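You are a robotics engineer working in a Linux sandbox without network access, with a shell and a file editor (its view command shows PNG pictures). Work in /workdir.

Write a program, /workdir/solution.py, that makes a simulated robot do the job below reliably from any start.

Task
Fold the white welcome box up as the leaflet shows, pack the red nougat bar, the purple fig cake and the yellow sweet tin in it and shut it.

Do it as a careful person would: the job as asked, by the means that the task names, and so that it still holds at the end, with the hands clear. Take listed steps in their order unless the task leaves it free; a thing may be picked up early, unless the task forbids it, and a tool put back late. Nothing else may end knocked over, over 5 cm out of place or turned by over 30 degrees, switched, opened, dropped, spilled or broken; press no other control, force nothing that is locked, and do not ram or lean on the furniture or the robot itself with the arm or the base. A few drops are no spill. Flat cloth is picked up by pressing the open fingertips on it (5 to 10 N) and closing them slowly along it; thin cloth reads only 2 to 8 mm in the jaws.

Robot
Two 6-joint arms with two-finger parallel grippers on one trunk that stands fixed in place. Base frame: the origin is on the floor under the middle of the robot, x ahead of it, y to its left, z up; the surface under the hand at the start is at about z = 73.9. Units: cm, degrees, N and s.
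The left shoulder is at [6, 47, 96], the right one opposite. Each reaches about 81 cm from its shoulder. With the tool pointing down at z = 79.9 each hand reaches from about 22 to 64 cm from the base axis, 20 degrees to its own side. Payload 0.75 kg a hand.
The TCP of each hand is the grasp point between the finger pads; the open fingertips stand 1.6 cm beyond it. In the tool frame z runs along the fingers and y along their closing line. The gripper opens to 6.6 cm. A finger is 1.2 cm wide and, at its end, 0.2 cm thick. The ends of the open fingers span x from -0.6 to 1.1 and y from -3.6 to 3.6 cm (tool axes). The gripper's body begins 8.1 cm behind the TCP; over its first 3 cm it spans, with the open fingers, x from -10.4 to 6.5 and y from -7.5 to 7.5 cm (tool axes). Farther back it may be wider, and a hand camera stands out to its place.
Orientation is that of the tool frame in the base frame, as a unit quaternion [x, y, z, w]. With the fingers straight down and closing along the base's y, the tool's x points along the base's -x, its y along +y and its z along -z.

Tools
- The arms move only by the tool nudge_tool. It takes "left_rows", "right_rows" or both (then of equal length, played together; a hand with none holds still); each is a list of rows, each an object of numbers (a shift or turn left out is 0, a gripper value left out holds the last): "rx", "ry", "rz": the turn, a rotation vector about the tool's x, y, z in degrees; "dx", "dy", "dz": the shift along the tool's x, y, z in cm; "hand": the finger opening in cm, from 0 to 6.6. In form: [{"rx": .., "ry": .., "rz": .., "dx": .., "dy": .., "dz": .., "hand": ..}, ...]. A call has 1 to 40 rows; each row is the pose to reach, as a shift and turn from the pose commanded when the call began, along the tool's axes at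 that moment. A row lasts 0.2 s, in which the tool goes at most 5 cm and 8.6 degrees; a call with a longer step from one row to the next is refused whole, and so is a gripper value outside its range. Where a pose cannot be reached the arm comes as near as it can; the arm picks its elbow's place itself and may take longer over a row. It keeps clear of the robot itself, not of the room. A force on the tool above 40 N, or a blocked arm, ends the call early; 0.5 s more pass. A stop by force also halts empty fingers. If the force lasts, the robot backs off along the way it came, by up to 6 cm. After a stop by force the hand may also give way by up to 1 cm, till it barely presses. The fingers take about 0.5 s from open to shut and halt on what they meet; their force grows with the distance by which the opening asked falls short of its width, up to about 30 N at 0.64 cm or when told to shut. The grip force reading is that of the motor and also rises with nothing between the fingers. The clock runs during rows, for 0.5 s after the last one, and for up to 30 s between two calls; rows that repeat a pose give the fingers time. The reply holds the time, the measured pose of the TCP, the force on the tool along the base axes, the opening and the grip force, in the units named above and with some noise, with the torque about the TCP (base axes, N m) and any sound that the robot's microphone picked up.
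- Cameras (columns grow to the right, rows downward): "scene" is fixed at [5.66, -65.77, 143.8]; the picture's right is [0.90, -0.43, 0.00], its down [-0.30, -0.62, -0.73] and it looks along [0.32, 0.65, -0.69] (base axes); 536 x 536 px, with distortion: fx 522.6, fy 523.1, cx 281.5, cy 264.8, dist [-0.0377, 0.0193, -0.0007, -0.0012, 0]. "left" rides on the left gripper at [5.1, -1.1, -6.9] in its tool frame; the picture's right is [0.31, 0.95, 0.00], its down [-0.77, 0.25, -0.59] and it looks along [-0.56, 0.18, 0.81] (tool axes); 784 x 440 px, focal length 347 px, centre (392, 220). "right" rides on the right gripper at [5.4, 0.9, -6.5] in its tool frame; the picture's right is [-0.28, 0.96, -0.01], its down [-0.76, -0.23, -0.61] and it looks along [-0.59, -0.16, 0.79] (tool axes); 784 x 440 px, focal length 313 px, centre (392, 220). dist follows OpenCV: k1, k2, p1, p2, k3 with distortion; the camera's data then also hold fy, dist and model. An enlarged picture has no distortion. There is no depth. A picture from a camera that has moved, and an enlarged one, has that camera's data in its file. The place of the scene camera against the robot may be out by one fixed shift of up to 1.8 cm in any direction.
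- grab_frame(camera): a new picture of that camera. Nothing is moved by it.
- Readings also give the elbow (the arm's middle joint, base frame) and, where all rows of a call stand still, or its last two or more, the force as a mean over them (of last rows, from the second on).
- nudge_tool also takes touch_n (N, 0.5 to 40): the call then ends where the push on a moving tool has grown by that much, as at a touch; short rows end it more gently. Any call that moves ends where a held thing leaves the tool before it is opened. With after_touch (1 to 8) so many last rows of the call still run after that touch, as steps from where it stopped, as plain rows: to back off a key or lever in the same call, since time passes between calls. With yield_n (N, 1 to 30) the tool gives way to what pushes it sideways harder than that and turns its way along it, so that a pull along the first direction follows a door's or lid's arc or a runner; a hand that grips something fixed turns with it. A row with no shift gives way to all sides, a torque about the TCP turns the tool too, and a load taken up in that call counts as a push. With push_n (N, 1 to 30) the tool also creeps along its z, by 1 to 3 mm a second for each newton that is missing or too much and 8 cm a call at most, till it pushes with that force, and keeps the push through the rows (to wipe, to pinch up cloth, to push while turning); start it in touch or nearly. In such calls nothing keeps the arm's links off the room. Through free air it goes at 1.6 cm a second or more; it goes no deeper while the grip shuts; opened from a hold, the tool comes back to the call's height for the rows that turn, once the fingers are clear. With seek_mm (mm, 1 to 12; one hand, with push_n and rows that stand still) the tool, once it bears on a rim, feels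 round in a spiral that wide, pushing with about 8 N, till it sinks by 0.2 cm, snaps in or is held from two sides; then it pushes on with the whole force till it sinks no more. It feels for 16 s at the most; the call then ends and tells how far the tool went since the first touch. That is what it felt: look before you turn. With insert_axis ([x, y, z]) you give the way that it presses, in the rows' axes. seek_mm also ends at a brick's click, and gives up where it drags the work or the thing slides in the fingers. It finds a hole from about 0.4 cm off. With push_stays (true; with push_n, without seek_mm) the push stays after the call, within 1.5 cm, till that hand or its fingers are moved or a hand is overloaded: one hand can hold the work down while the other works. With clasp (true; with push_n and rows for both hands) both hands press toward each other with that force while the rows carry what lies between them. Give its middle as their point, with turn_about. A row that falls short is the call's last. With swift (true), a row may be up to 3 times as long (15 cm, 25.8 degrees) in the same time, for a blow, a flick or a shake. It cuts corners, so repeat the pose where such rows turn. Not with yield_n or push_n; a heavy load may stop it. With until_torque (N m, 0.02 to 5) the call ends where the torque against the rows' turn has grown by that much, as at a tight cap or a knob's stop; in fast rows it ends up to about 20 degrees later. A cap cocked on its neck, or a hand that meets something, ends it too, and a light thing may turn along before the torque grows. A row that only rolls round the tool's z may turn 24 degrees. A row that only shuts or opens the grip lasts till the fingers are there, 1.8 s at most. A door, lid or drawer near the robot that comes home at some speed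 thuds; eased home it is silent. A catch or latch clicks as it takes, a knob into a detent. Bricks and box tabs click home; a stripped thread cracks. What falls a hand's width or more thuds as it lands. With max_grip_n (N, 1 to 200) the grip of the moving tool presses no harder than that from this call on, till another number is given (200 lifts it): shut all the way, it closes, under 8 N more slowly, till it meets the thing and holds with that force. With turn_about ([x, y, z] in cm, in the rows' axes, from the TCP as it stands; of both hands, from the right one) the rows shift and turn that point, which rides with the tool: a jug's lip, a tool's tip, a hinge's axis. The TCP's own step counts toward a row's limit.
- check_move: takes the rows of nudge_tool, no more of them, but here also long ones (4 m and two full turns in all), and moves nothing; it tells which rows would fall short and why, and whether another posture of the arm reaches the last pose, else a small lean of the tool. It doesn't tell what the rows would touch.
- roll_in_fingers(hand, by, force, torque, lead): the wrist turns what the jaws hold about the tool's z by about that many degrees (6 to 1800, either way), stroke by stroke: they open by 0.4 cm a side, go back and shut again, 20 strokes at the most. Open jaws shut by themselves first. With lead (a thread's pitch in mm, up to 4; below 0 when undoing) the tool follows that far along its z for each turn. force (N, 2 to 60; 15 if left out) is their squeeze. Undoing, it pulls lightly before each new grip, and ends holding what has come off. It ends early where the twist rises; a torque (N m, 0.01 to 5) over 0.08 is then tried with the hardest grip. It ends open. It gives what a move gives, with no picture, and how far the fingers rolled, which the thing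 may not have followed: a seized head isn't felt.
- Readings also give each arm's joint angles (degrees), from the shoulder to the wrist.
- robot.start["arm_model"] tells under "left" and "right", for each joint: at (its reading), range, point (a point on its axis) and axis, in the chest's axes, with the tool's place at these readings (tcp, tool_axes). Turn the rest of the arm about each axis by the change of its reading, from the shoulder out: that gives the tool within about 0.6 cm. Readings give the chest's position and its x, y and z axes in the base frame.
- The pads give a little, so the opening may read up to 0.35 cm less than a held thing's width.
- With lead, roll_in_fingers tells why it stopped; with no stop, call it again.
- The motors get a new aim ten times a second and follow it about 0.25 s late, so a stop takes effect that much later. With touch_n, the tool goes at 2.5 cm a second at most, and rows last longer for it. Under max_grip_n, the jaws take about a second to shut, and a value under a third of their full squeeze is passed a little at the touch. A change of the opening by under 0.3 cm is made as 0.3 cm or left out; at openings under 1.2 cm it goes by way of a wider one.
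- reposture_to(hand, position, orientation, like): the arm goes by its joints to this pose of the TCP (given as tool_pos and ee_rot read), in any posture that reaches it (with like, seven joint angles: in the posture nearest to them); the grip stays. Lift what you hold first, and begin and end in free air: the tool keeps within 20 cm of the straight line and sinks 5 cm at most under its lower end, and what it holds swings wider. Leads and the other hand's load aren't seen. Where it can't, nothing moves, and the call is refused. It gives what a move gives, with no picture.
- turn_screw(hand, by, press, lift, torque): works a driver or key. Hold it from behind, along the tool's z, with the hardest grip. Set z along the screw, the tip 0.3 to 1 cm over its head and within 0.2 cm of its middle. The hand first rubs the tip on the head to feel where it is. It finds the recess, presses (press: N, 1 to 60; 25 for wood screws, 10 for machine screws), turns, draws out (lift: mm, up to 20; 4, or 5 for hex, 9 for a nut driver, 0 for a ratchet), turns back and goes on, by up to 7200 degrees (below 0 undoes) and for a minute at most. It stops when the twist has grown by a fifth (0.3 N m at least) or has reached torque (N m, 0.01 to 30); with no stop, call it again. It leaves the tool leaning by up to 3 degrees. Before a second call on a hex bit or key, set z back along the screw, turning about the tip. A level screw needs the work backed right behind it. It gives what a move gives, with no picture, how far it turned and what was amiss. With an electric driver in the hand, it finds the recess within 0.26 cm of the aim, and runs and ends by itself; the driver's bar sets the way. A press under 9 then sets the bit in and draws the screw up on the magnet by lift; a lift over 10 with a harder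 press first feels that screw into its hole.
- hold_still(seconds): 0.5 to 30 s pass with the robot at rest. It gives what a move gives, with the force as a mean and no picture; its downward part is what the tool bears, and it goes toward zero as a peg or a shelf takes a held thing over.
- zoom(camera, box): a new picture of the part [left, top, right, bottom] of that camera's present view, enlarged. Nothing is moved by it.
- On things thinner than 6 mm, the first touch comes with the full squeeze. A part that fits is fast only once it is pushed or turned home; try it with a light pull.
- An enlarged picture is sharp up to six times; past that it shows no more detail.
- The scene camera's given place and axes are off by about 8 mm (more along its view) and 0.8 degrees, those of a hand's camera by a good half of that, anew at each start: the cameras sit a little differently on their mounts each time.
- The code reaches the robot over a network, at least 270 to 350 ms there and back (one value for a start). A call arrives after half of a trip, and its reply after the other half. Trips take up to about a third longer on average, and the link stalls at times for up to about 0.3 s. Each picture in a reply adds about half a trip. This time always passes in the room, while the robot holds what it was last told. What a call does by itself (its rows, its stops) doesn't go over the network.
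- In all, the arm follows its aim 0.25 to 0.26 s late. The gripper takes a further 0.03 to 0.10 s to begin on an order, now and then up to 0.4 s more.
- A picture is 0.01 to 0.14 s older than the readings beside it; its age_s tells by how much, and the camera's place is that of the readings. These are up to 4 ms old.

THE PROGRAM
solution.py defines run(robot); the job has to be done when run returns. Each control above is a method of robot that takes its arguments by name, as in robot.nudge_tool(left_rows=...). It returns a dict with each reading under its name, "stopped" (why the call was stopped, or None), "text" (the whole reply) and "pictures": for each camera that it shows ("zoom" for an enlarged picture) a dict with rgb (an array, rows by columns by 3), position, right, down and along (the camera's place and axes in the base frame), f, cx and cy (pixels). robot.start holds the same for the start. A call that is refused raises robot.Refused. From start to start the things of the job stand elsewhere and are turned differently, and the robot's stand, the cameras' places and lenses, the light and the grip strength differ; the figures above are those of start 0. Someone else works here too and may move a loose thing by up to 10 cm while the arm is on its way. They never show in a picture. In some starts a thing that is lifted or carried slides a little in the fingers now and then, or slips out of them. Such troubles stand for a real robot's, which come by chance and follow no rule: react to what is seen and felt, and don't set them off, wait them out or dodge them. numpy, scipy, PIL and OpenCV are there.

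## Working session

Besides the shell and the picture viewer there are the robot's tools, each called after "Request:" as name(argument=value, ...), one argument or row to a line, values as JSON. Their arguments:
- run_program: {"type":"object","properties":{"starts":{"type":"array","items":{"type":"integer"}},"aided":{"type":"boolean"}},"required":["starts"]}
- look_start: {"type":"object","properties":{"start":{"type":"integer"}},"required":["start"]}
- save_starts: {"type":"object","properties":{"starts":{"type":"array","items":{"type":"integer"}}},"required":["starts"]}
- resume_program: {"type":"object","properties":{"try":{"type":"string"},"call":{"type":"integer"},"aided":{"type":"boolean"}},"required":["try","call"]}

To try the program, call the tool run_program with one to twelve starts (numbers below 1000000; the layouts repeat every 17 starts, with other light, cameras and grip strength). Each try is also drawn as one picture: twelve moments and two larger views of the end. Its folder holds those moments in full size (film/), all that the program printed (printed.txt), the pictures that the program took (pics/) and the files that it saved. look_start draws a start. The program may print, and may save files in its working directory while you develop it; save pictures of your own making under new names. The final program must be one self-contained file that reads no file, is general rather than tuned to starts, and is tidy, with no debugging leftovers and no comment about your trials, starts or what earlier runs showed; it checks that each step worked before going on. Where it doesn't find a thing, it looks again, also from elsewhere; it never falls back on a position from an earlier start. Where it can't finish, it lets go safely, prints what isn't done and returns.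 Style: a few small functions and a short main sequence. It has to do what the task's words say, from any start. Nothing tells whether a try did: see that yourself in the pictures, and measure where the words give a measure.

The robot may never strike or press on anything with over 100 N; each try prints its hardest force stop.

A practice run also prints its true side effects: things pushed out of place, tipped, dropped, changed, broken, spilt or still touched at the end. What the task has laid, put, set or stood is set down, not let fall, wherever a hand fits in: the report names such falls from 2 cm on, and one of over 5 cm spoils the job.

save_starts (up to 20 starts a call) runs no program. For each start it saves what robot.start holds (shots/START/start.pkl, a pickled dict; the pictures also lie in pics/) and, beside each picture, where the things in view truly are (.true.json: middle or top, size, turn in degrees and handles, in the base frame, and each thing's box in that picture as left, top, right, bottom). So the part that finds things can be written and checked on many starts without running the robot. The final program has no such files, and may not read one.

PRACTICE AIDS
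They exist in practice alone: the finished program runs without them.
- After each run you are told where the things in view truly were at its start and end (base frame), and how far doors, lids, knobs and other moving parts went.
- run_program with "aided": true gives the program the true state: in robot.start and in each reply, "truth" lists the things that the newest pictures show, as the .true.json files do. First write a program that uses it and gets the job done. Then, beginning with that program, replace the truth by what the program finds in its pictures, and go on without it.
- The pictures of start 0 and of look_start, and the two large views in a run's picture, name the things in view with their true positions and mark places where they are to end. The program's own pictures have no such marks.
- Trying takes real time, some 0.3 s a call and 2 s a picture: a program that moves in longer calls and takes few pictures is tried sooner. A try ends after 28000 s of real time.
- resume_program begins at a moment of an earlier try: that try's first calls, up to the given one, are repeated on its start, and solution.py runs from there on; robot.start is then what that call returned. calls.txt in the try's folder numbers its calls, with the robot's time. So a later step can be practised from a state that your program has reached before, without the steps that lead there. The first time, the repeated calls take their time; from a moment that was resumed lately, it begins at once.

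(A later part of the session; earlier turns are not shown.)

```bash
cd /workdir && cat src/d_see.py; for f in my/dev.py my/dry.py my/env.py my/res.sh my/go.sh my/build.py; do echo "### $f"; cat $f; done
```

```text
# ---------------------------------------------------------------- seeing

def camera_pose(picture):
    U, _, V = np.linalg.svd(np.c_[picture['right'], picture['down'], picture['along']])
    return pose(U @ V, picture['position'])


def sample(image, pixels):
    return cv2.remap(image, np.float32(pixels - 0.5), None, cv2.INTER_LINEAR, borderMode=cv2.BORDER_REPLICATE)


class View:
    """A picture with the pose of its camera."""

    def __init__(self, picture, T):
        self.T, self.f, self.centre = T, picture['f'], np.array([picture['cx'], picture['cy']])
        self.rgb = cv2.GaussianBlur(np.float32(picture['rgb']), (0, 0), 0.7)
        self.size = np.array(self.rgb.shape[1::-1])
        r, g, b = np.moveaxis(np.log(self.rgb + 25), 2, 0)
        self.green = g - (r + b) / 2
        self.white = (r + b) / 2 - np.clip(self.green, -0.15, 0.3)
        black = np.uint8((self.rgb.max(2) < 60) & (self.green < 0.09))
        self.robot = cv2.dilate(cv2.morphologyEx(black, cv2.MORPH_OPEN, np.ones((15, 15))), np.ones((7, 7))) > 0

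    def project(self, points, T=None):
        d = apply(inv(self.T if T is None else T), points)
        return self.centre + self.f * d[..., :2] / np.maximum(d[..., 2:], 1e-3)

    def on_plane(self, pixels, z):
        rays = np.c_[(pixels - self.centre) / self.f, np.ones(len(pixels))] @ self.T[:3, :3].T
        return self.T[:3, 3] + rays * ((z - self.T[2, 3]) / np.minimum(rays[:, 2:], -0.05))

    def shows(self, pixels):
        """Whether pixels lie in the picture and off the robot's own black parts."""
        inside = (abs(pixels - self.size / 2) < self.size / 2 - 3).all(-1)
        u, v = np.moveaxis(np.where(inside[..., None], pixels, 0).astype(int), -1, 0)
        return inside & ~self.robot[v, u]

    def edge_pixels(self, frames, which, T=None):
        """Where edge points lie in the picture, and their outward normals there."""
        at, along, out = (self.project(edge_points(frames, which, 0.05 * d), T)
                          for d in (0, EDGE_TANGENT[which], EDGE_NORMAL[which]))
        normal = (along - at)[:, ::-1] * [1, -1]
        normal /= norm(normal, axis=1)[:, None] + 1e-9
        return at, normal * np.sign(np.sum(normal * (out - at), 1))[:, None]

    def find_edges(self, pixels, normals, reach):
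        """How far along each normal the white ends, and how clearly."""
        s = np.arange(-1.5 * reach - 1.5, 1.5 * reach + 1.6, 0.5)
        profile = sample(self.white, pixels[:, None] + normals[:, None] * s[:, None])
        drop, s = (profile[:, :-4] - profile[:, 4:]) / 2, s[3:-3]
        before, here, after = drop[:, :-2], drop[:, 1:-1], drop[:, 2:]
        peak = (here > before) & (here >= after)
        best = np.arange(len(pixels)), (np.minimum(here, 0.12) * peak * np.exp(-0.5 * (s / reach) ** 2)).argmax(1)
        fine = np.clip((before - after)[best] / ((before - 2 * here + after)[best] - 1e-9), -1, 1) / 4
        return s[best[1]] + fine, np.clip((here[best] - 0.025) / 0.04, 0, 1) * peak[best]

    def edge_maps(self, blur):
        """For 16 directions, how near each pixel is to an edge where the white ends in that direction."""
        smooth = cv2.GaussianBlur(self.white, (0, 0), 0.8)
        gx, gy = cv2.Sobel(smooth, -1, 1, 0) / 8, cv2.Sobel(smooth, -1, 0, 1) / 8
        slope = np.hypot(gx, gy) + 1e-6
        strength = np.clip((slope - 0.015) / 0.04, 0, 1) * ~self.robot
        maps = [np.float32(strength * (gx * cos(a) + gy * sin(a) < -0.9 * slope)) for a in np.arange(16) * 22.5]
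        return np.array([cv2.GaussianBlur(cv2.dilate(m, np.ones((2 * blur - 1,) * 2)), (0, 0), blur) for m in maps])

    def edge_match(self, maps, pixels, normals):
        shown = self.shows(pixels)
        u, v = np.moveaxis(np.where(shown[..., None], pixels, 0).astype(int), -1, 0)
        return maps[np.round(atan2(normals[..., 1], normals[..., 0]) / 22.5).astype(int) % 16, v, u] * shown, shown


def fit_edges(views, model, x, spread, reaches=(12, 9, 7, 5, 4, 3, 2, 1.5, 1.5)):
    """Fit model(x) = (panel frames, camera poses) to the cut edges in the views, x being 0 +- spread beforehand.

    Returns x, its information matrix, and for each panel how many of its points fit and how many were in sight."""
    prior = np.diag(1 / np.asarray(spread, float) ** 2)
    for reach in reaches:
        frames, cameras = model(x)
        nudged = [model(x + 0.01 * d) for d in np.eye(len(x))]
        J, miss, clear, panel = [np.zeros((0, len(x)))], [[]], [[]], [[]]
        for i, view in enumerate(views):
            which = edges_in_sight(frames, cameras[i][:3, 3])
            which = which[view.shows(view.project(edge_points(frames, which), cameras[i]))]
            if len(which):
                at, normal = view.edge_pixels(frames, which, cameras[i])
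                J.append(np.transpose([np.sum((view.project(edge_points(F, which), C[i]) - at) * normal, 1) / 0.01
                                       for F, C in nudged]))
                found = view.find_edges(at, normal, reach)
                miss, clear, panel = miss + [found[0]], clear + [found[1]], panel + [EDGE_PANEL[which]]
        J, miss, clear, panel = map(np.concatenate, (J, miss, clear, panel))
        step = np.zeros(len(x))
        for _ in range(5):
            weight = clear / (1 + ((miss - J @ step) * 2.5 / reach) ** 2) ** 2 / (reach / 2) ** 2
            information = J.T @ (J * weight[:, None])
            step = np.linalg.solve(information + prior, J.T @ (weight * miss) - prior @ x)
        x = x + step
    fits = (clear > 0.5) & (abs(miss - J @ step) < 1.3)
    return x, information, *(np.bincount(panel.astype(int), w, len(NAMES)) for w in (fits, np.ones(len(fits))))


def find_blank(view, z):
    """Rough pose of the flat blank: its shape is matched to what is white, with green table around it."""
    grid = np.stack([*np.mgrid[-30:110:0.5, -85:75:0.5], np.full((280, 320), z)], -1)
    pixels = view.project(grid)
    known = view.shows(pixels) & (grid[..., 0] > 17) & (norm(grid[..., :2] - view.T[:2, 3], axis=2) < 60)
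    lit = known & (sample(view.rgb.max(2), pixels) > 80)
    green = np.uint8(np.clip(500 * sample(view.green, pixels) + 100, 0, 255))
    split = cv2.threshold(green[lit], 0, 255, cv2.THRESH_OTSU)[0]
    card = np.float32(lit * np.where(green > split, -1, 1))
    best = (-np.inf,)
    for turn in range(-180, 180, 3):
        shape = np.zeros((161, 161), np.float32)
        for panel in PANELS.values():
            corners = (np.array(panel[3]) @ rot(z=turn)[:2, :2].T)[:, ::-1] * 2 + 80
            cv2.fillPoly(shape, [np.int32(np.round(corners * 8))], 1, shift=3)
        shape = 3 * shape - 2 * cv2.dilate(shape, np.ones((11, 11)))
        _, score, _, (j, i) = cv2.minMaxLoc(cv2.matchTemplate(card, shape, cv2.TM_CCORR))
        best = max(best, (score, turn, i + 80, j + 80))
    return pose(rot(z=best[1]), grid[best[2:]])


def camera_over_blank(view, box, search):
    """The camera's pose in the flat blank's frame, its information matrix and the share of edge that fits."""
    flat, guess = panel_frames({}), inv(box) @ view.T
    which = edges_in_sight(flat, guess[:3, 3])[::2]
    at, normals = view.edge_pixels(flat, which, guess)
    near = (abs(at - view.size / 2) < view.size / 2 + 40).all(1)
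    turns = np.mgrid[-1:1:17j, -1:1:17j, -1:1:7j].reshape(3, -1).T * search
    rays = apply(inv(guess), EDGE_POINT[which[near]]) @ Rotation.from_rotvec(np.radians(turns)).as_matrix()
    score = view.edge_match(view.edge_maps(3), view.centre + view.f * rays[..., :2] / rays[..., 2:], normals[near])[0]
    x, information, fit, seen = fit_edges([view], lambda x: (flat, [guess @ twist(x)]),
                                          np.r_[turns[score.sum(1).argmax()], 0, 0, 0], [8, 8, 8, 4, 4, 4])
    return guess @ twist(x), information, fit.sum() / max(seen.sum(), 200)


def fingertip_pixel(view, arm, side):
    """Where the corner of a fingertip that is nearest to the camera shows, against a light ground."""
    corner = arm.tip + [0.55, side * (arm.width / 2 + 0.05), 0]
    at, across = view.project([corner, corner + [0, 1, 0]], arm.mount)
    low = np.maximum(at.astype(int) - 70, 0)
    patch = view.rgb[low[1]:low[1] + 140, low[0]:low[0] + 140].mean(2)
    dark = np.uint8(patch < np.mean(np.percentile(patch, [3, 80])))
    _, labels, stats, _ = cv2.connectedComponentsWithStats(cv2.morphologyEx(dark, cv2.MORPH_OPEN, np.ones((9, 9))))
    body = cv2.dilate(np.uint8(labels == 1 + stats[1:, 4].argmax()), np.ones((13, 13)))
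    pixels = np.argwhere(body & dark)[:, ::-1] + low + 0.5
    outward = unit(across - at)[::-1] * [1, -1]
    height = pixels @ outward
    return pixels[height > height.max() - 1.5].mean(0) + 0.7 * outward


def calibrate_tip(rig, arm):
    """Find the fingertips in the hand's own camera, open and shut."""
    seen = []
    for grip, sides in ((0, [0]), (OPEN, [-1, 1])):
        rig.move(rest=4, **{arm.name: Key(arm.tip_pose(arm.goal), grip)})
        view = View(rig.picture(arm.name), arm.camera())
        seen += [([0.55, s * (arm.width / 2 + 0.05), 0], fingertip_pixel(view, arm, s)) for s in sides]
    corners, pixels = map(np.array, zip(*seen))
    fit = least_squares(lambda tip: (view.project(corners + tip, arm.mount) - pixels).ravel(), TIP)
    log('tip', arm.name, fit.x - TIP, fit.fun)  # DEV
    if abs(fit.fun).max() < 2 and norm(fit.x - TIP) < 2.5:
        arm.tip = fit.x
        return True
    return False


class Survey:
    """Calibrates the arms on the flat blank and finds where that lies, from the views taken so far."""
    SPREAD = np.array([0.7, 0.6, 0.6, 2, 2, 3, 0.5, 0.5, 0.5, 0.4, 0.4, 1, 0.9, 0.9, 0.9])

    def __init__(self, rig):
        self.rig, self.z, self.places, self.views = rig, 74.1, [], []

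    @property
    def box(self):
        x, y, turn = self.places[-1]
        return pose(rot(z=turn), [x, y, self.z])

    def moved_to(self, box):
        self.places.append(np.array([*box[:2, 3], atan2(box[1, 0], box[0, 0])]))

    def look(self, hand, anywhere=False):
        arm = self.rig.arms[hand]
        view = View(self.rig.picture(hand), arm.camera())
        guess = find_blank(view, self.z) if anywhere else self.box
        camera, information, share = camera_over_blank(view, guess, 6)
        log('look', hand, round(share, 2), rotvec(inv(guess @ camera) @ view.T), (guess @ camera - view.T)[:3, 3])  # DEV
        if share < 0.55:
            return False
        if not self.places:
            self.moved_to(guess)
        noise = 2 * inv(information + 1e-3 * np.eye(6)) + np.diag([0.12] * 3 + [0.05] * 3) ** 2
        self.views.append((arm, arm.q, len(self.places) - 1, camera, np.linalg.cholesky(inv(noise)).T))
        self.solve()
        return True

    def solve(self):
        def misfit(x):
            errors, places = dict(zip(HANDS, x[:30].reshape(2, 15))), x[31:].reshape(-1, 3)
            out = [x[:30] / np.tile(self.SPREAD, 2), [(x[30] - 74.1) / 1.0], (places - self.places).ravel() / 20]
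            for arm, q, place, camera, weight in self.views:
                box = pose(rot(z=places[place, 2]), [*places[place, :2], x[30]])
                D = inv(box @ camera) @ arm.true_tool(q, errors[arm.name]) @ arm.mount
                r = weight @ np.r_[rotvec(D), D[:3, 3]]
                out.append(r / (1 + r @ r / 30) ** 0.25)
            return np.concatenate(out)

        arms = self.rig.arms
        x = least_squares(misfit, np.r_[arms['left'].errors, arms['right'].errors, self.z, np.ravel(self.places)],
                          method='lm', ftol=1e-4).x
        arms['left'].errors, arms['right'].errors, self.z = x[:15], x[15:30], x[30]
        self.places = list(x[31:].reshape(-1, 3))


### my/dev.py
# ---- development harness
import pickle, base64, time, zlib, traceback
np.set_printoptions(precision=2,suppress=True,linewidth=220)
TRUE_NAMES={'front wall':'front','wall top':'top','inner wall':'inner','back wall':'back','lid':'lid','lid flap':'flap','left side':'side+','right side':'side-','left front ear':'front ear+','right front ear':'front ear-','left back ear':'back ear+','right back ear':'back ear-','left lid wing':'wing+','right lid wing':'wing-'}
def log(*a):
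    with open('log.txt','a') as f: print(*a,file=f)
class Spy:
    def __init__(s,robot,n=0): s._r=robot; s.n=n; s.start=robot.start; s.Refused=robot.Refused; s.truth=robot.start.get('truth'); s.scene=robot.start.get('pictures',{}).get('scene'); s.t=0
    def __getattr__(s,k):
        def f(**kw):
            r=getattr(s._r,k)(**kw); s.n+=1; s.truth=r.get('truth',s.truth); s.t=r.get('time',s.t)
            for l in r['text'].split('\n'):
                if any(w in l for w in ('sound','heard','click','thud','stopped')): log('   !!',s.n,l[:200])
            return r
        return f
def truth(quiet=False):
    if not SPY.truth: return {}
    t={x['name'][18:]:x for x in SPY.truth if x['name'].startswith('white')}; b=t.get('',{})
    f={TRUE_NAMES[n]:x['now'] for n,x in t.items() if n in TRUE_NAMES}
    if not quiet: log('   TRUTH #%d %.0fs'%(SPY.n,SPY.t),b.get('centre'),wrap(b.get('yaw',180)-180),b.get('tilt'),' '.join('%s=%.0f'%(n.replace(' ear','E'),f[n]) for n in NAMES if abs(f.get(n,0))>0.9))
    return f
def show(rig,B=np.eye(4),hands=HANDS):
    for h in hands:
        a=rig.arms[h]; T=inv(B)@a.tip_pose(); log('  ',h[0],'tip',T[:3,3],'err',(T-inv(B)@a.tip_pose(a.goal))[:3,3],'F',rig.reply[h+'_contact_force'],'w',a.width,'q',np.round(a.q).astype(int))
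def zoom(p,half=16):
    c=SPY.scene; d=np.asarray(p)-c['position']; z=d@c['along']
    u=c['cx']+c['f']*(d@c['right'])/z; v=c['cy']+c['f']*(d@c['down'])/z; k=c['f']*half/z
    return SPY.zoom(camera='scene',box=[int(max(0,u-k)),int(max(0,v-k)),int(min(536,u+k)),int(min(536,v+k))])
class _P(pickle.Pickler):
    def persistent_id(s,o):
        if o is SPY: return 'SPY'
        if isinstance(o,type) and globals().get(o.__name__) is o and o.__module__==Rig.__module__: return o.__name__
class _U(pickle.Unpickler):
    def persistent_load(s,k): return globals()[k]
def checkpoint(name,state):
    with open(f'ck_{name}.pkl','wb') as f: _P(f).dump((SPY.n,{k:v for k,v in SPY.scene.items() if k!='rgb'},state))
    log('CHECKPOINT',name,'call',SPY.n,'time',SPY.t)
def restore():
    import io
    SPY.n,SPY.scene,state=_U(io.BytesIO(zlib.decompress(base64.b64decode(CK)))).load(); return state
def run(robot):
    global SPY
    SPY=Spy(robot)
    try: main(SPY)
    except Exception: log(traceback.format_exc()[-900:])
    truth()
def finger(R,p,side=0,grip=OPEN,x=0):
    return pose(R,np.asarray(p,float)-R@[x,side*grip/2,0])
def hzoom(rig,h,p,k=70):
    a=rig.arms[h]; d=apply(inv(a.camera()),p); f={'left':347,'right':313}[h]
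    u=np.clip(392+f*d[0]/d[2],k*1.7,784-k*1.7); v=np.clip(220+f*d[1]/d[2],k,440-k)
    return SPY.zoom(camera=h,box=[int(u-k*1.7),int(v-k),int(u+k*1.7),int(v+k)])
_read=Rig.read
def _logged(s,reply):
    _read(s,reply)
    with open('servo.txt','a') as f:
        for h,a in s.arms.items(): print(*np.round([h=='left',*solve_joints(shifted(a.command,-a.shoulder)),*a.q,*a.goal,*a.push,*reply[h+'_contact_force'],*reply[h+'_torque']],3),file=f)
Rig.read=_logged
def truebox(sv):
    b=[x for x in SPY.truth if x['name']=='white welcome box'][0]
    return pose(rot(z=b['yaw']-180),[*b['centre'][:2],sv.z])
GAUGE=[np.zeros(3)]
def true_pose(z):
    t={x['name'][18:]:x for x in SPY.truth if x['name'].startswith('white')}; f=truth(1)
    A=[[0,0]] if '' in t else []; Bp=[t['']['centre'][:2]] if '' in t else []
    for n,p in (('left side',(8.15,0)),('right side',(-8.15,0)),('front wall',(0,8.65)),('back wall',(0,-8.65))):
        if n in t: A.append(p); Bp.append(t[n]['pivot'][:2])
    if 'lid flap' in t and abs(f.get('back',9))<3 and abs(f.get('lid',9))<3: A.append((0,-30.05)); Bp.append(t['lid flap']['pivot'][:2])
    A=np.array(A)@[1,1j]; Bp=np.array(Bp)@[1,1j]; r=np.sum((Bp-Bp.mean())*np.conj(A-A.mean())); r/=abs(r); c=Bp.mean()-r*A.mean()
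    return pose(rot(z=np.degrees(np.angle(r))),[c.real,c.imag,z])
def true_sense(rig,box,expect={}):
    box.folds.update(expect)
    if DRY: return
    pics={}; things={}; prior=(box.T.copy(),dict(box.folds))
    for h in HANDS: pics[h]=(rig.picture(h),rig.arms[h].camera()); things.update({x['name']:x for x in SPY.truth})
    zoom(apply(box.T,[0,-5,3]),28); things.update({x['name']:x for x in SPY.truth}); SPY.truth=list(things.values())
    box.folds.update(truth()); box.T=shifted(true_pose(box.T[2,3]),GAUGE[0])
    pickle.dump((pics,prior,(box.T,dict(box.folds))),open('sense_%03d.pkl'%SPY.n,'wb'))
DRY=False
if 'sense' not in globals(): sense=true_sense
### my/dry.py
"""dry.py EXP.py CK.pkl : kinematic dry run with clearances"""
import sys
exec(open('/workdir/my/env.py').read())
DRY=True
def boxes(w):
    B=[((-2.4,1.4),(-7.5,7.5),(8.9,11.3)),((-11,-2),(-3.2,3.2),(10.5,15)),((3.3,6.5),(-2.3,2.3),(7.4,11.5)),((-3,3.5),(-3.7,3.7),(11,24))]
    for s in np.arange(0,9,1.):
        for k in (-1,1): B.append(((-min(.55+.42*(s+.5),3.2),.55+.19*min(s+.5,5)),tuple(sorted((k*w/2,k*(w/2+min(.15+.445*(s+.5),2.7))))),(s,s+1)))
    B=np.array(B,float); B[:,2]=-B[:,2,::-1]; return B
def pts(B): return np.concatenate([np.stack(np.meshgrid(*[np.linspace(a,b,2+int((b-a)/1.5)) for a,b in bb]),-1).reshape(-1,3) for bb in B])
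def sdf(B,P):
    d=np.maximum(B[None,:,:,0]-P[:,None],P[:,None]-B[None,:,:,1]); return (norm(np.maximum(d,0),axis=2)+np.minimum(d.max(2),0)).min(1)
G=np.mgrid[-14:14:.5,-35:20:.5].reshape(2,-1).T+.01
PP={n:np.r_[np.c_[G[within_outline(PANELS[n][3],G)],np.zeros(within_outline(PANELS[n][3],G).sum())],EDGE_POINT[EDGE_PANEL==NAMES.index(n)]] for n in NAMES}
def links(a,q):
    p=chain(q)[1]+a.shoulder; return np.r_[np.linspace(p[1],p[2],10),np.linspace(p[2],p[3],12)]
Q={h:[] for h in HANDS}; BOX=[None]; TOT=[0]
_aim=Arm.aim_at
def aim_at(s,q,push,trim=0): Q[s.name].append(q); return _aim(s,q,push,trim)
Arm.aim_at=aim_at
def send(rig,rows,options={}):
    import inspect
    fr=[f for f in inspect.stack()[2:] if f.function not in('<module>','main')]
    box=next((f.frame.f_locals['box'] for f in inspect.stack() if isinstance(f.frame.f_locals.get('box'),Box)),None)
    n=len(next(iter(rows.values()))); TOT[0]+=n*.2+.9
    m=dict(hands=99,table=99,plat=99,leaf=99,body=99,fing=99); who={}
    for i in range(n):
        S={}
        for h,a in rig.arms.items():
            q=Q[h][i] if h in rows else a.goal; w=rows[h][i][1] if h in rows else a.grip
            T=a.tip_pose(q); B=boxes(max(w,0)); S[h]=(T,B,apply(T,pts(B)),links(a,q))
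        (T1,B1,P1,L1),(T2,B2,P2,L2)=S.values()
        m['hands']=min(m['hands'],sdf(B1,apply(inv(T1),P2)).min(),sdf(B1,apply(inv(T1),L2)).min()-3.3,sdf(B2,apply(inv(T2),L1)).min()-3.3,norm(L1[:,None]-L2,axis=2).min()-6.6)
        for h in rows:
            T,B,P,L=S[h]; z0=box.T[2,3] if box else 74
            m['table']=min(m['table'],apply(T,pts(B[:4]))[:,2].min()-z0,L[:,2].min()-3.3-z0)
            m['plat']=min(m['plat'],np.maximum(P[:,0]-16.8,P[:,2]-87).min(),np.maximum(L[12:,0]-16,L[12:,2]-84).min()-3.3)
            A=np.r_[P,L+[3.3,0,0]]; m['leaf']=min(m['leaf'],np.max([50+(A[:,2]-z0)*.36-A[:,0],A[:,2]-z0-27,A[:,1]-12],0).min())
            if box:
                F=panel_frames(box.folds)
                for j,nm in enumerate(NAMES):
                    X=apply(inv(T)@box.T@F[j],PP[nm])
                    for k,bb in (('body',B[:4]),('fing',B[4:])):
                        d=sdf(bb,X).min()
                        if k=='body': d=min(d,norm(apply(inv(T),L)[:,None]-X[::5],axis=2).min()-3.3)
                        if d<m[k]: m[k]=d; who[k]=nm
    o=' '.join(f"{k}={v:.1f}{who.get(k,'')}" for k,v in m.items() if v<(3 if k!='fing' else .6 if fr and fr[0].function=='travel' else -99))
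    for h in rows:
        a=rig.arms[h]; q=np.array(Q[h]); r=min(a.room(x) for x in q); pm=abs(q[:,4]).min()
        if r<8: o+=f' {h} room={r:.0f} {np.round(min(q,key=a.room))}'
        if pm<15: o+=f' {h} pitch={pm:.0f}'
        if '-q' in sys.argv: print(h,np.round(q[::3]).astype(int).tolist())
        a.q=a.goal; a.grip=rows[h][-1][1]; a.width=max(a.grip,.2); Q[h].clear()
    if o or '-v' in sys.argv: print('>'.join(f.function for f in fr[::-1]),''.join(h[0] for h in rows),n,o,[np.round(rig.arms[h].q).astype(int).tolist() for h in rows] if '-v' in sys.argv else '')
Rig.send=send; Rig.picture=lambda s,c:None
truth=lambda *a:{}; zoom=hzoom=show=lambda *a,**k:None; sense=true_sense
checkpoint=lambda n,s:print('--',n,'%.0fs'%TOT[0])
restore=lambda:loadck(sys.argv[2])
exec(open(sys.argv[1]).read())
try: main(None)
except Failed as e: print(traceback.format_exc()[-700:])
print('time',TOT)
### my/env.py
import glob as _g
exec(compile(''.join(open(f).read() for f in sorted(_g.glob('/workdir/src/*.py')))+open('/workdir/my/dev.py').read(),'/workdir/solution.py','exec'))
log=print
import json
from PIL import Image
def loadpic(f):
    c=json.load(open(f[:-4]+'.json')); c={k:(np.array(v) if isinstance(v,list) else v) for k,v in c.items()}; c['rgb']=np.array(Image.open(f).convert('RGB')); return c
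class _S: pass
SPY=_S()
def loadck(f): return _U(open(f,'rb')).load()[2]
### my/res.sh
#!/bin/bash
# res.sh [cols] [width]: log and montage of the last run
cd /workdir; d=$(my/last.sh); cut -c1-220 $d/log.txt
python3 - "$d" ${1:-4} ${2:-460} <<'PY'
import sys,glob
from PIL import Image, ImageDraw
d,cols,w=sys.argv[1],int(sys.argv[2]),int(sys.argv[3]); h=int(w*440/784)
fs=[f for f in sorted(glob.glob(d+'/pics/*.png')) if '/000_' not in f][-24:]
ims=[]
for f in fs:
    i=Image.open(f).convert('RGB')
    if i.size[0]<1.4*i.size[1]: k=int(i.size[0]*440/784); t=(i.size[1]-k)//2; i=i.crop((0,t,i.size[0],t+k))
    i=i.resize((w,h),Image.LANCZOS); ImageDraw.Draw(i).text((3,3),f.split('/')[-1],fill=(255,0,0)); ims.append(i)
if ims:
    W=Image.new('RGB',(w*min(cols,len(ims)),h*((len(ims)+cols-1)//cols)))
    for j,i in enumerate(ims): W.paste(i,(w*(j%cols),h*(j//cols)))
    W.save('my/m.png')
PY
### my/go.sh
#!/bin/bash
cd /workdir; python3 my/dry.py $1 $2 | awk '!s[$0]++' | head -${3:-12}; python3 my/build.py $1 $2
### my/build.py
"""build.py EXP.py [CHECKPOINT.pkl]: development build.  build.py final: the tidy program."""
import sys,glob,base64,zlib
src=''.join(open(f).read() for f in sorted(glob.glob('/workdir/src/*.py')))
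if sys.argv[1]=='final':
    src=''.join(l for l in src.splitlines(True) if not l.rstrip().endswith('# DEV')).rstrip()+'\n'
else:
    src=src.replace('def run(robot)','def real_run(robot)')+open('/workdir/my/dev.py').read()+open(sys.argv[1]).read()
    if len(sys.argv)>2: src+='\nCK=%r\n'%base64.b64encode(zlib.compress(open(sys.argv[2],'rb').read()))
compile(src,'solution.py','exec')
open('/workdir/solution.py','w').write(src)
```

```bash
cd /workdir && for f in my/e1.py my/e2.py my/e3.py my/e7.py; do echo "### $f"; cat $f; done; echo; sed -n '/^def main/,$p' runs/054_start11/solution.py; cat runs/055_start11/printed.txt | head -50
```

```text
### my/e1.py
def looking(arm,target,eye,camera):
    R=aim(np.subtract(target,eye),camera)@rot(z=90)
    return pose(R,eye)@inv(arm.mount)@pose(p=arm.tip)
def main(robot):
    rig=Rig(robot); sv=Survey(rig); L,R=rig.arms['left'],rig.arms['right']
    rig.move(speed=4,joints=True,left=pose(aim(-UP,[-1,0,0]),[30,40,100]),right=Key(looking(R,[38,-18,74],[33,-20,116],[-1,0,0]),OPEN))
    t=time.process_time(); sv.look('right',True); log(sv.places,time.process_time()-t)
    for h,s in (('right',-1),('left',1)):
        arm=rig.arms[h]; first=h=='left'; tip=False
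        Ts=[]
        for az,tilt,hgt in ((180,0,24),(90,20,14),(270,0,14),(0,0,16),(135,10,12),(225,25,10),(45,0,14),(315,30,10),(180,35,10),(90,40,12),(270,40,8)):
            Rt=aim([0.2*cos(az)+.1,0.2*sin(az)-s*np.tan(np.radians(tilt)),-1],[cos(az),sin(az),0]); al=Rt@arm.mount[:3,2]; cam=Rt@(arm.mount[:3,3]-TIP)
            p=np.array([0,s*2,0])-cam-al*(hgt+cam[2])/-al[2]*0.8; p[2]=hgt
            T=sv.box@pose(Rt,p)
            if arm.reaches(T) and al[2]<-.5 and T[0,3]>24: Ts.append(T)
        Ts=Ts[:1]+sorted(Ts[1:],key=lambda T:arm.joints_for(T)[5]); log(len(Ts))
        for T in Ts:
            rig.move(speed=4,joints=True,rest=2,**{h:Key(T,OPEN)}); show(rig,sv.box,[h])
            sv.look(h,first); first=False
        rig.move(speed=4,joints=True,**{h:sv.box@pose(aim(-UP,[-1,0,0]),[0,0,7])}); calibrate_tip(rig,arm)
        rig.move(speed=4,joints=True,**{h:pose(aim(-UP,[-1,0,0]),[32,s*35,95])})
        log(arm.errors,sv.places,sv.z)
    checkpoint('cal',(rig,sv))
### my/e2.py
def main(robot):
    rig,sv,box=restore(); GAUGE[0]=np.array([-.54,0,0])
    roll_front(rig,box)
    for h in HANDS: withdraw(rig,box,h)
    sense(rig,box)
    checkpoint('front',(rig,sv,box))
### my/e3.py
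def main(robot):
    rig,sv,box=restore(); GAUGE[0]=np.array([-.54,0,0])
    box.folds.update({'side+':90,'side-':90})
    T=box.T@pose(aim(-UP,[0,1,0]),[0,8.2,5.3])
    rig.travel('left',[shifted(T,UP)],OPEN,box.level(9))
    for f in (8,16,24):
        rig.move(speed=.3,rest=3,left=Key(T,push=-f*UP)); truth(); show(rig,box.T,['left'])
    rig.move(left=shifted(T,2*UP)); truth()
    held=take_front(rig,box)
    checkpoint('held',(rig,sv,box))
    for name,x,along,length,facing in (('wing+',31.5,-23,4.43,-1),('wing-',39,-23,4.43,1),('flap',36,0,4.27,-1)):
        box.T=pose(p=[x,-5,box.T[2,3]]); rig.move(speed=1,left=held(0))
        sense(rig,box)
        overfold(rig,box,name,along,length,facing,160,held)
        sense(rig,box,{name:80})
        overfold(rig,box,name,along,length,facing,170)
        withdraw(rig,box,'right'); sense(rig,box,{name:90})
    checkpoint('lid',(rig,sv,box))
### my/e7.py
def main(robot):
    rig,sv,box=restore(); GAUGE[0]=np.array([-.54,0,0])
    def go(x,y):
        drag(rig,box,'right',(0,-5),pose(p=[x,y,box.T[2,3]])); withdraw(rig,box,'right'); sense(rig,box)
    for top in (135,150):
        overfold(rig,box,'right','side+',4.5,5.15,-1,top)
        sense(rig,box,{'side+':top*.5})
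    go(37.5,-14)
    raise_side(rig,box,-1)
    go(36.5,-16)
    for top in (135,150):
        overfold(rig,box,'right','side-',4.5,5.15,1,top)
        sense(rig,box,{'side-':top*.5})
    go(37,-4)
    checkpoint('sides',(rig,sv,box))
    pin(rig,box,'right',(0,-17),.2)
    for s in '+-': tuck_ear(rig,box,'left','front ear'+s); box.folds['front ear'+s]=88
    withdraw(rig,box,'right')
    pin(rig,box,'left',(0,13),.3)
    for s in '+-': tuck_ear(rig,box,'right','back ear'+s); box.folds['back ear'+s]=88
    for h in HANDS: withdraw(rig,box,h)
    sense(rig,box)
    checkpoint('ears',(rig,sv,box))
    reach_under_front(rig,box)
    for h in HANDS: withdraw(rig,box,h)
    sense(rig,box,{'front':35})
    checkpoint('under',(rig,sv,box))

def main(robot):
    rig,sv,box=restore(); GAUGE[0]=np.array([-.54,0,0])
    def st(): truth(); show(rig, box.T, ['left']); log(rig.reply['left_grip_force'])
    def key(y,z,grip,force=0): return Key(box.T@pose(aim(-UP,[-1,0,0]),[1,y,z]),grip,-force*UP)
    rig.move(speed=.4,left=[key(7.8,2,2.5)]*3+[key(7.8,.8,2.5)]); st()
    rig.move(speed=.4,rest=5,left=key(8.2,.9,.3)); st()
    for f in (8,14,20):
        rig.move(speed=.4,rest=8,left=key(8.2,.7,.5,f)); st()
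    rig.move(rest=2, left=[key(8.2,.8,.5), key(8,1,3)]); st()
    leave_side(rig, box, 'right', -1)
    rig.move(left=key(8,8,3))
    for h in HANDS: withdraw(rig,box,h)
    sense(rig,box)
    checkpoint('front',(rig,sv,box))

CK=b'eJzFWXlcE1ceDySgggLehaKmW9uKYpoQCYTDN4oQBYocFU/EhEyYhJCkOQS026Kt69GppTo9tNVuodUP1ardrdb9eEyqPdxCW1at9tjWg9VtXQtWtNbtqvtm3rwkJCFlu/v57PyRmXnvd31/13sv0yh57vt7RPxVcOu3zAR6oM3qMDqNVgtDj7K4am0Nssoqq52U1brMTqPWbtc2MPTgSjtZZbU4nHZXlZPZyNARPCVDD7DoEclGpkC0iskJ0zGrmVJmQkFYgXgVQ0XQEXpng43kWMIN6czaNWhWTIdlMUVFRfl34MX/FIicjG5tzl1K7uqZQuzSnFs2Yux8d9KiZ45cv1JFMHCajrAbqyknQ0moAZw2apCvrqGQ+9Jzfxj8yM5u8NqZwzEvK4+wIuHiuSV6a50lBPO4a+by3+7ax3Z8Vn75wQOdbN59rvDNA79jkWqt2WqpDsEtro8eP+Gxg2Dr4qS2uA+/Bc69I39u6+pE3GEGRkOsajZwFx1eVQ/fbC08VPjWwL291w6vj6GTuLdVO9CcRG90BIMbgXRO+GTN8W/ORm8E/2r94fhDukYW3YuBNmWOfGJrWW/4EbVWPWlm6Ei7Vm/UwocIbTVZ6WA04O2DpsdufnWvixaXGquZkqQVDJcXEXarzupkaHFZ8XymhJZo7bUOfkJiJg3c+DR7rYdYYtHWkgxF0AMdlNVl1pP2EK5CRt1F8LdGDbqL5qEYR5qNtUanIwh7ZEH473gBS3j6s6RbuAsCFqD3xhLhXYTuhIEISk9g+sqAeWQIabdb7cEMiUU46lvP7920pvIK+53dmHmk8UNW8rH+0vH3PwEnt1q+uG99FPGy6MRUY+1p8JhsYmHOqjug5444SzfzS3bl380nBm47xj6ztOPgjEcOsLpTB+e8OO04uz9p3+Py2pPg0rqv298VtwPVS7KX319wmbUTY+fkiT8HhyOndWbaLwPePLHTaAvh48PJbydsOdID6qIvWDoXfsMWTazKX58l8EqcVqs5CLOkQAI9HNO7VKlhwQq1MT5NXHvnx252bw75/P0dzWxz+XnXXz7awvIFS+UQYw7t1mqjm9lDJ7eX2K50g5fWz0jMP9PKRp1usWVHRRNxoucfGNryCvg55rphS0krG/bp1xdir3ajeVMZjmEf1xUEJOyRYHkCX6i1OfK4WS0np12b5Q77acl9RxbPIhI+XT1vzZhioigmSb1rT7R7VG5udlbbbGLYk+tUTGa+G1VJnVHvpGBR3DryzKIJ149yZeOyBCtC5Czo60Z65fYnJ79wHJx/5zfW1Pa/sy8zZxR7ZnSyU7YuPz69ZCQxcM6W7sUvdoEHlm56c1lcBygHt0XlC48C0fZ1T59pvMGupOivbR+3gCWTtv7z9olOdsSYltFDRn0HGt94+MXRgxLc/XLFgCprba3Wou/TUuiSxgslsuYPbnSzu8dcim5Mfp0dceHquBXNz7Kv6iuUV3fkECv2asIPbXuNVSReff+Jy93ghfS/anZv3ck2ytc2P1ESTVys0dx35PpGMHJV866ZWTvZ4iVD1t/8oZsNbzmk37O+n0EbpDfC1YRfcYIHD/pULnCwmLOPd884yutqqzZYXuOM+HNs059GfzDLfU3WOn5n8Sxit67lVEdmMXF70qyj+p8Hucu/dburYUZESpL1FXlCRkiq7VylhdORjiqtWWuHaxlF5Qy0idV58+feAMzvoBJaYnM5qF9seYEXp8HlXdimCf2UmkFtoXL73UGFDEEdlCr8f7dOqqzvnpksi39qtOQEm2d484OGp8+CtJ7WZffs28se07x1M72sC8y9vPhqQpmYCI+/+NLwc5+Bt0fNbTPO/BIkPn1gRufrx4DdNHxjp7gNHFMWbXfO28NeXP7P9GtD2lk2d+bSOTUtYMP3D7+9/P31wDb+/sSrhj+ASUfvvFnZsZ3PPGpBiOX73jcaitZ+Cd61rHnlm8/fYDMH1uxbI/4J8WlD1VTsPcYReaufAkmbE49lXO8Gv796avM3Za2A73Ons4jtiuWrP5rbBealnrc8NGYLyzS0xceBk4DrkxMWJbhPtyo78mefBOMfuv7E0VOvgxpdadPe4i6W55/bv5qizH0nff2Pd2e/sqOQkI3/tLz9+6nE4YTEB3NOLSA2FP51UXy1goivzF53uElN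vPPtkZuRh5agCDo04MOobFvL6SjKGar1/ajbsUh28CSbN+zcU13Z37EXr706pH3fWXZK7m19x+6RxLP7x+Y9PqMLvDk79tkJ4uOsqjt/5aNvvcc2HR43vUt5CSzK6Th6/oeNbG3CY4MyHj3HmhM23ju07RJo+vmO4YNX+9f6qOWhwvNULanb8PAKoEq6Xa3s6QbLLqxb8ZxmJxjJ7p+4W5xNjNSdm2uf3AXuxI/dn/7TZnb21p0jHlB/BorbPr/1ev5d7qYrGcsfn/kZ+Opmjb4usxXs3tbkVt7bxcqv3fqprb6f4Vn5v2101Nq+w019staeeKCQmJjw3g7mi6nEuIe6exaeW0B89fHiMx27FcS2f23L+0ivJhZt2bec3COEu4nawPU0bDXf06jnf207c8F+RtrMDfzOcIDDabXZSD1TBLcdZL2TmXcjXCRyGmvJDGlqqkqWFsVtJyu5HUklPIlkSBcq02XpKclSpUyZnixNS5OpVBWIhiQr7VYnpJgsl8kVcFIuU6vVyVLuNSUV3RWpAjE8rji1Vc5Kg9VeRXI86TIoVC2TJ0sVMnUF1mp/xEUiiSokQTGFkytPEyi45l/J7wkyIF+6ymdUkKxQy9LRqMlqtDilWku1meRwpKZwylLlsjReYrJUNUWWyuGCGlRKmQrOpciwuaRZZ62DTCkp3ERKKsekUMhlUyqi+LXB10Ep0EFQxmSVLFXNe0ipwlQeF0Gt8lROr0rN/SqUyD3qNEzp7x/oS55Exf+metUKHuKYeUkpPBolJvB1EJxN9x0WZCtTZFOEYX8XpXHOUPK6eRcp5PyIgv+FXoAQFEolFy8Bn+AmSKCAhqaokZ/SZWkpyJFSXoNDqjWbrXVSrdTpslukWp3V5ZQ6KVLKefEBh3SZ1Grgnc0rnazg7hVRVRTpcErxcRhhVvCGcZmj8pJo63nrFyo4brnwU5HMM3Dp5TeARysq4EaBy3x4xFtBboLXZnpIr+xnKpgJGiKHug43n0kaIhq1YA1RZuIfSDrapxB4YnaD5YWnZ5/J1IDuG598MWr1JA27ib82a9j1+0v+sWrsfpIeFlgRPLNbyp9IDRriN6h+NeA2GsGaUPiRpr+182dUDfsuJ7Xksga8hR5IOtavVnz2z7F+BQOxK5EgemhA1SD8+YIxxKz5CAluLxqiWCo8RPMnZKWGmC1YReSjVkzSPgWF5KkEhxDqPwpMC9EIScf0Li5En3Wa97vGnQARQBjQ/3P5EZIe7FtmPDW4+AxPBR9GLDun2TVCA9wtnIDXNOz+k7d69uU2k/TwIDWHuC9jp3YKgNizIgHHYN8KRNTvCAkBDqPQasBWHOM4/3JkPEt4rzkcBALpo4cFFibyQiF21tSLKEm8UVjwheBQBc4fdaMwteQgjwfmj0/BIoGKeMTlzsaSK3bxLiNp2X9WukhejaDTvRh7LKZ3BSOfPclHZbkGMMIDMQ/T+5QzR8uTXxFAetDiB5Kb9owG0PWeDqAjSTrCaXfBsEA67z8m9NA6yugkpXWkGZ7fSKnOWs/QkVWkxWlHISemC85yD8O+Lm0QklfiMC4TqOSFQhUohAdwAsWXpMUN2joYbwOqHK4BmZ1MgYiOMlitXHbZKpchGaVmQUYpcizpgnaahodBphg7qZdarK5qrVOqg0cg00g4yjOlYavScR2WbkMdxDQa09yP8yZGIPZ0GVN8GBfAMjdPYEqAbwUi092Y0WsRSkEfi+4K8JvUaHEY9dClYojJ33ftftC8xk3CjUR4EGzC/vJqjLW57DYzKTUYq6VV2hrSxwnEYEF8Ls7s0p2oDLx6ErEThmOFOHEEJ5T/ohMuI5lek+IaSL5WHHUkCYvEaPG1yS3oy8ClGWjTSNwYPQ+9bSLmNv7HNiUGC4yFtEvrYF372Ddd6CpEBNZddr+w9AygtBY96kO9SUWeMCJwpJb7e2YppITFBbsFvEu09UbUwDwVyrZu6r2MwFK0GZcK/dsrfTCOkJCOsHQsVq50SnpQqxzkoFzOSquNRJ2FKG/0awEhvWCww+4f4IUeIRnicB2VoS5JmtI4OQIsk1pgCAHKlNm3UNwyTNl8WMtRCpqmYo4QSBICkXAYpFyRBcER48EhOPF/ggPH3SNUwIF4+4UjSET4FUrKNw0vkmyhgbq9SkNHBAMIXBG8SAKF+kfE0f+ISAOR8MsnSjCyV3vOpQV93uSWCsZN4Wl4qhk4aIM95p0VCqwP0HhRxeZ51zkvaA1WGeXJCaxbAL2Ef/21oFH4dNqqGj/QALf9JA9oHEIf0EQPpsINuUwUErQHayjQWUI38dHtBxq5uF+g7+kLdLBQE3gLEBcK9TSHADb2V6NmA1F7dnTeovn1ob67j/z2K9Q8QZV7RADeoEA8nYYNUaiBQv0LtbD/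4QsChM9W/zVACIn7QbwSenQGB4LtB6F6p2CWe2LwNQCz9AvIuD4iEqT2coW0ck/05FeQLJyBjwITPW4+GzIL2YCGEyQL8zZhqZ4thV8WbvyvuiyqPbNRL60zWqp9QGfghpNR6N/efUCrMehM/5D01WX7s7RkeXTH+2cPDxrzhgJN0gNtxiqoneS+8LpcuiJaPB2eRPDX3bCH/8uPhX/89uCWAze7QdM8d/mAyNcAVr0m/GvlKNN0QhhnMR2eH1bdkPbomaFuUdDrCuiZ/w/x6ZpSIvi8lw592jNYzXr0CTuCb6BwazcN+QKdGTTgRxQZOoLfsvoMSLhUZzwuo8UwCxhNI36VGMxam890BNerJjEF5fCUhVv1JMaz8aIH4crhB1GUuU+Plmo4AK4J/4/wUib3ljKZY0AbZa8UfhAzcVLgAI47jOZqZjUj+zfhZEUY'
```

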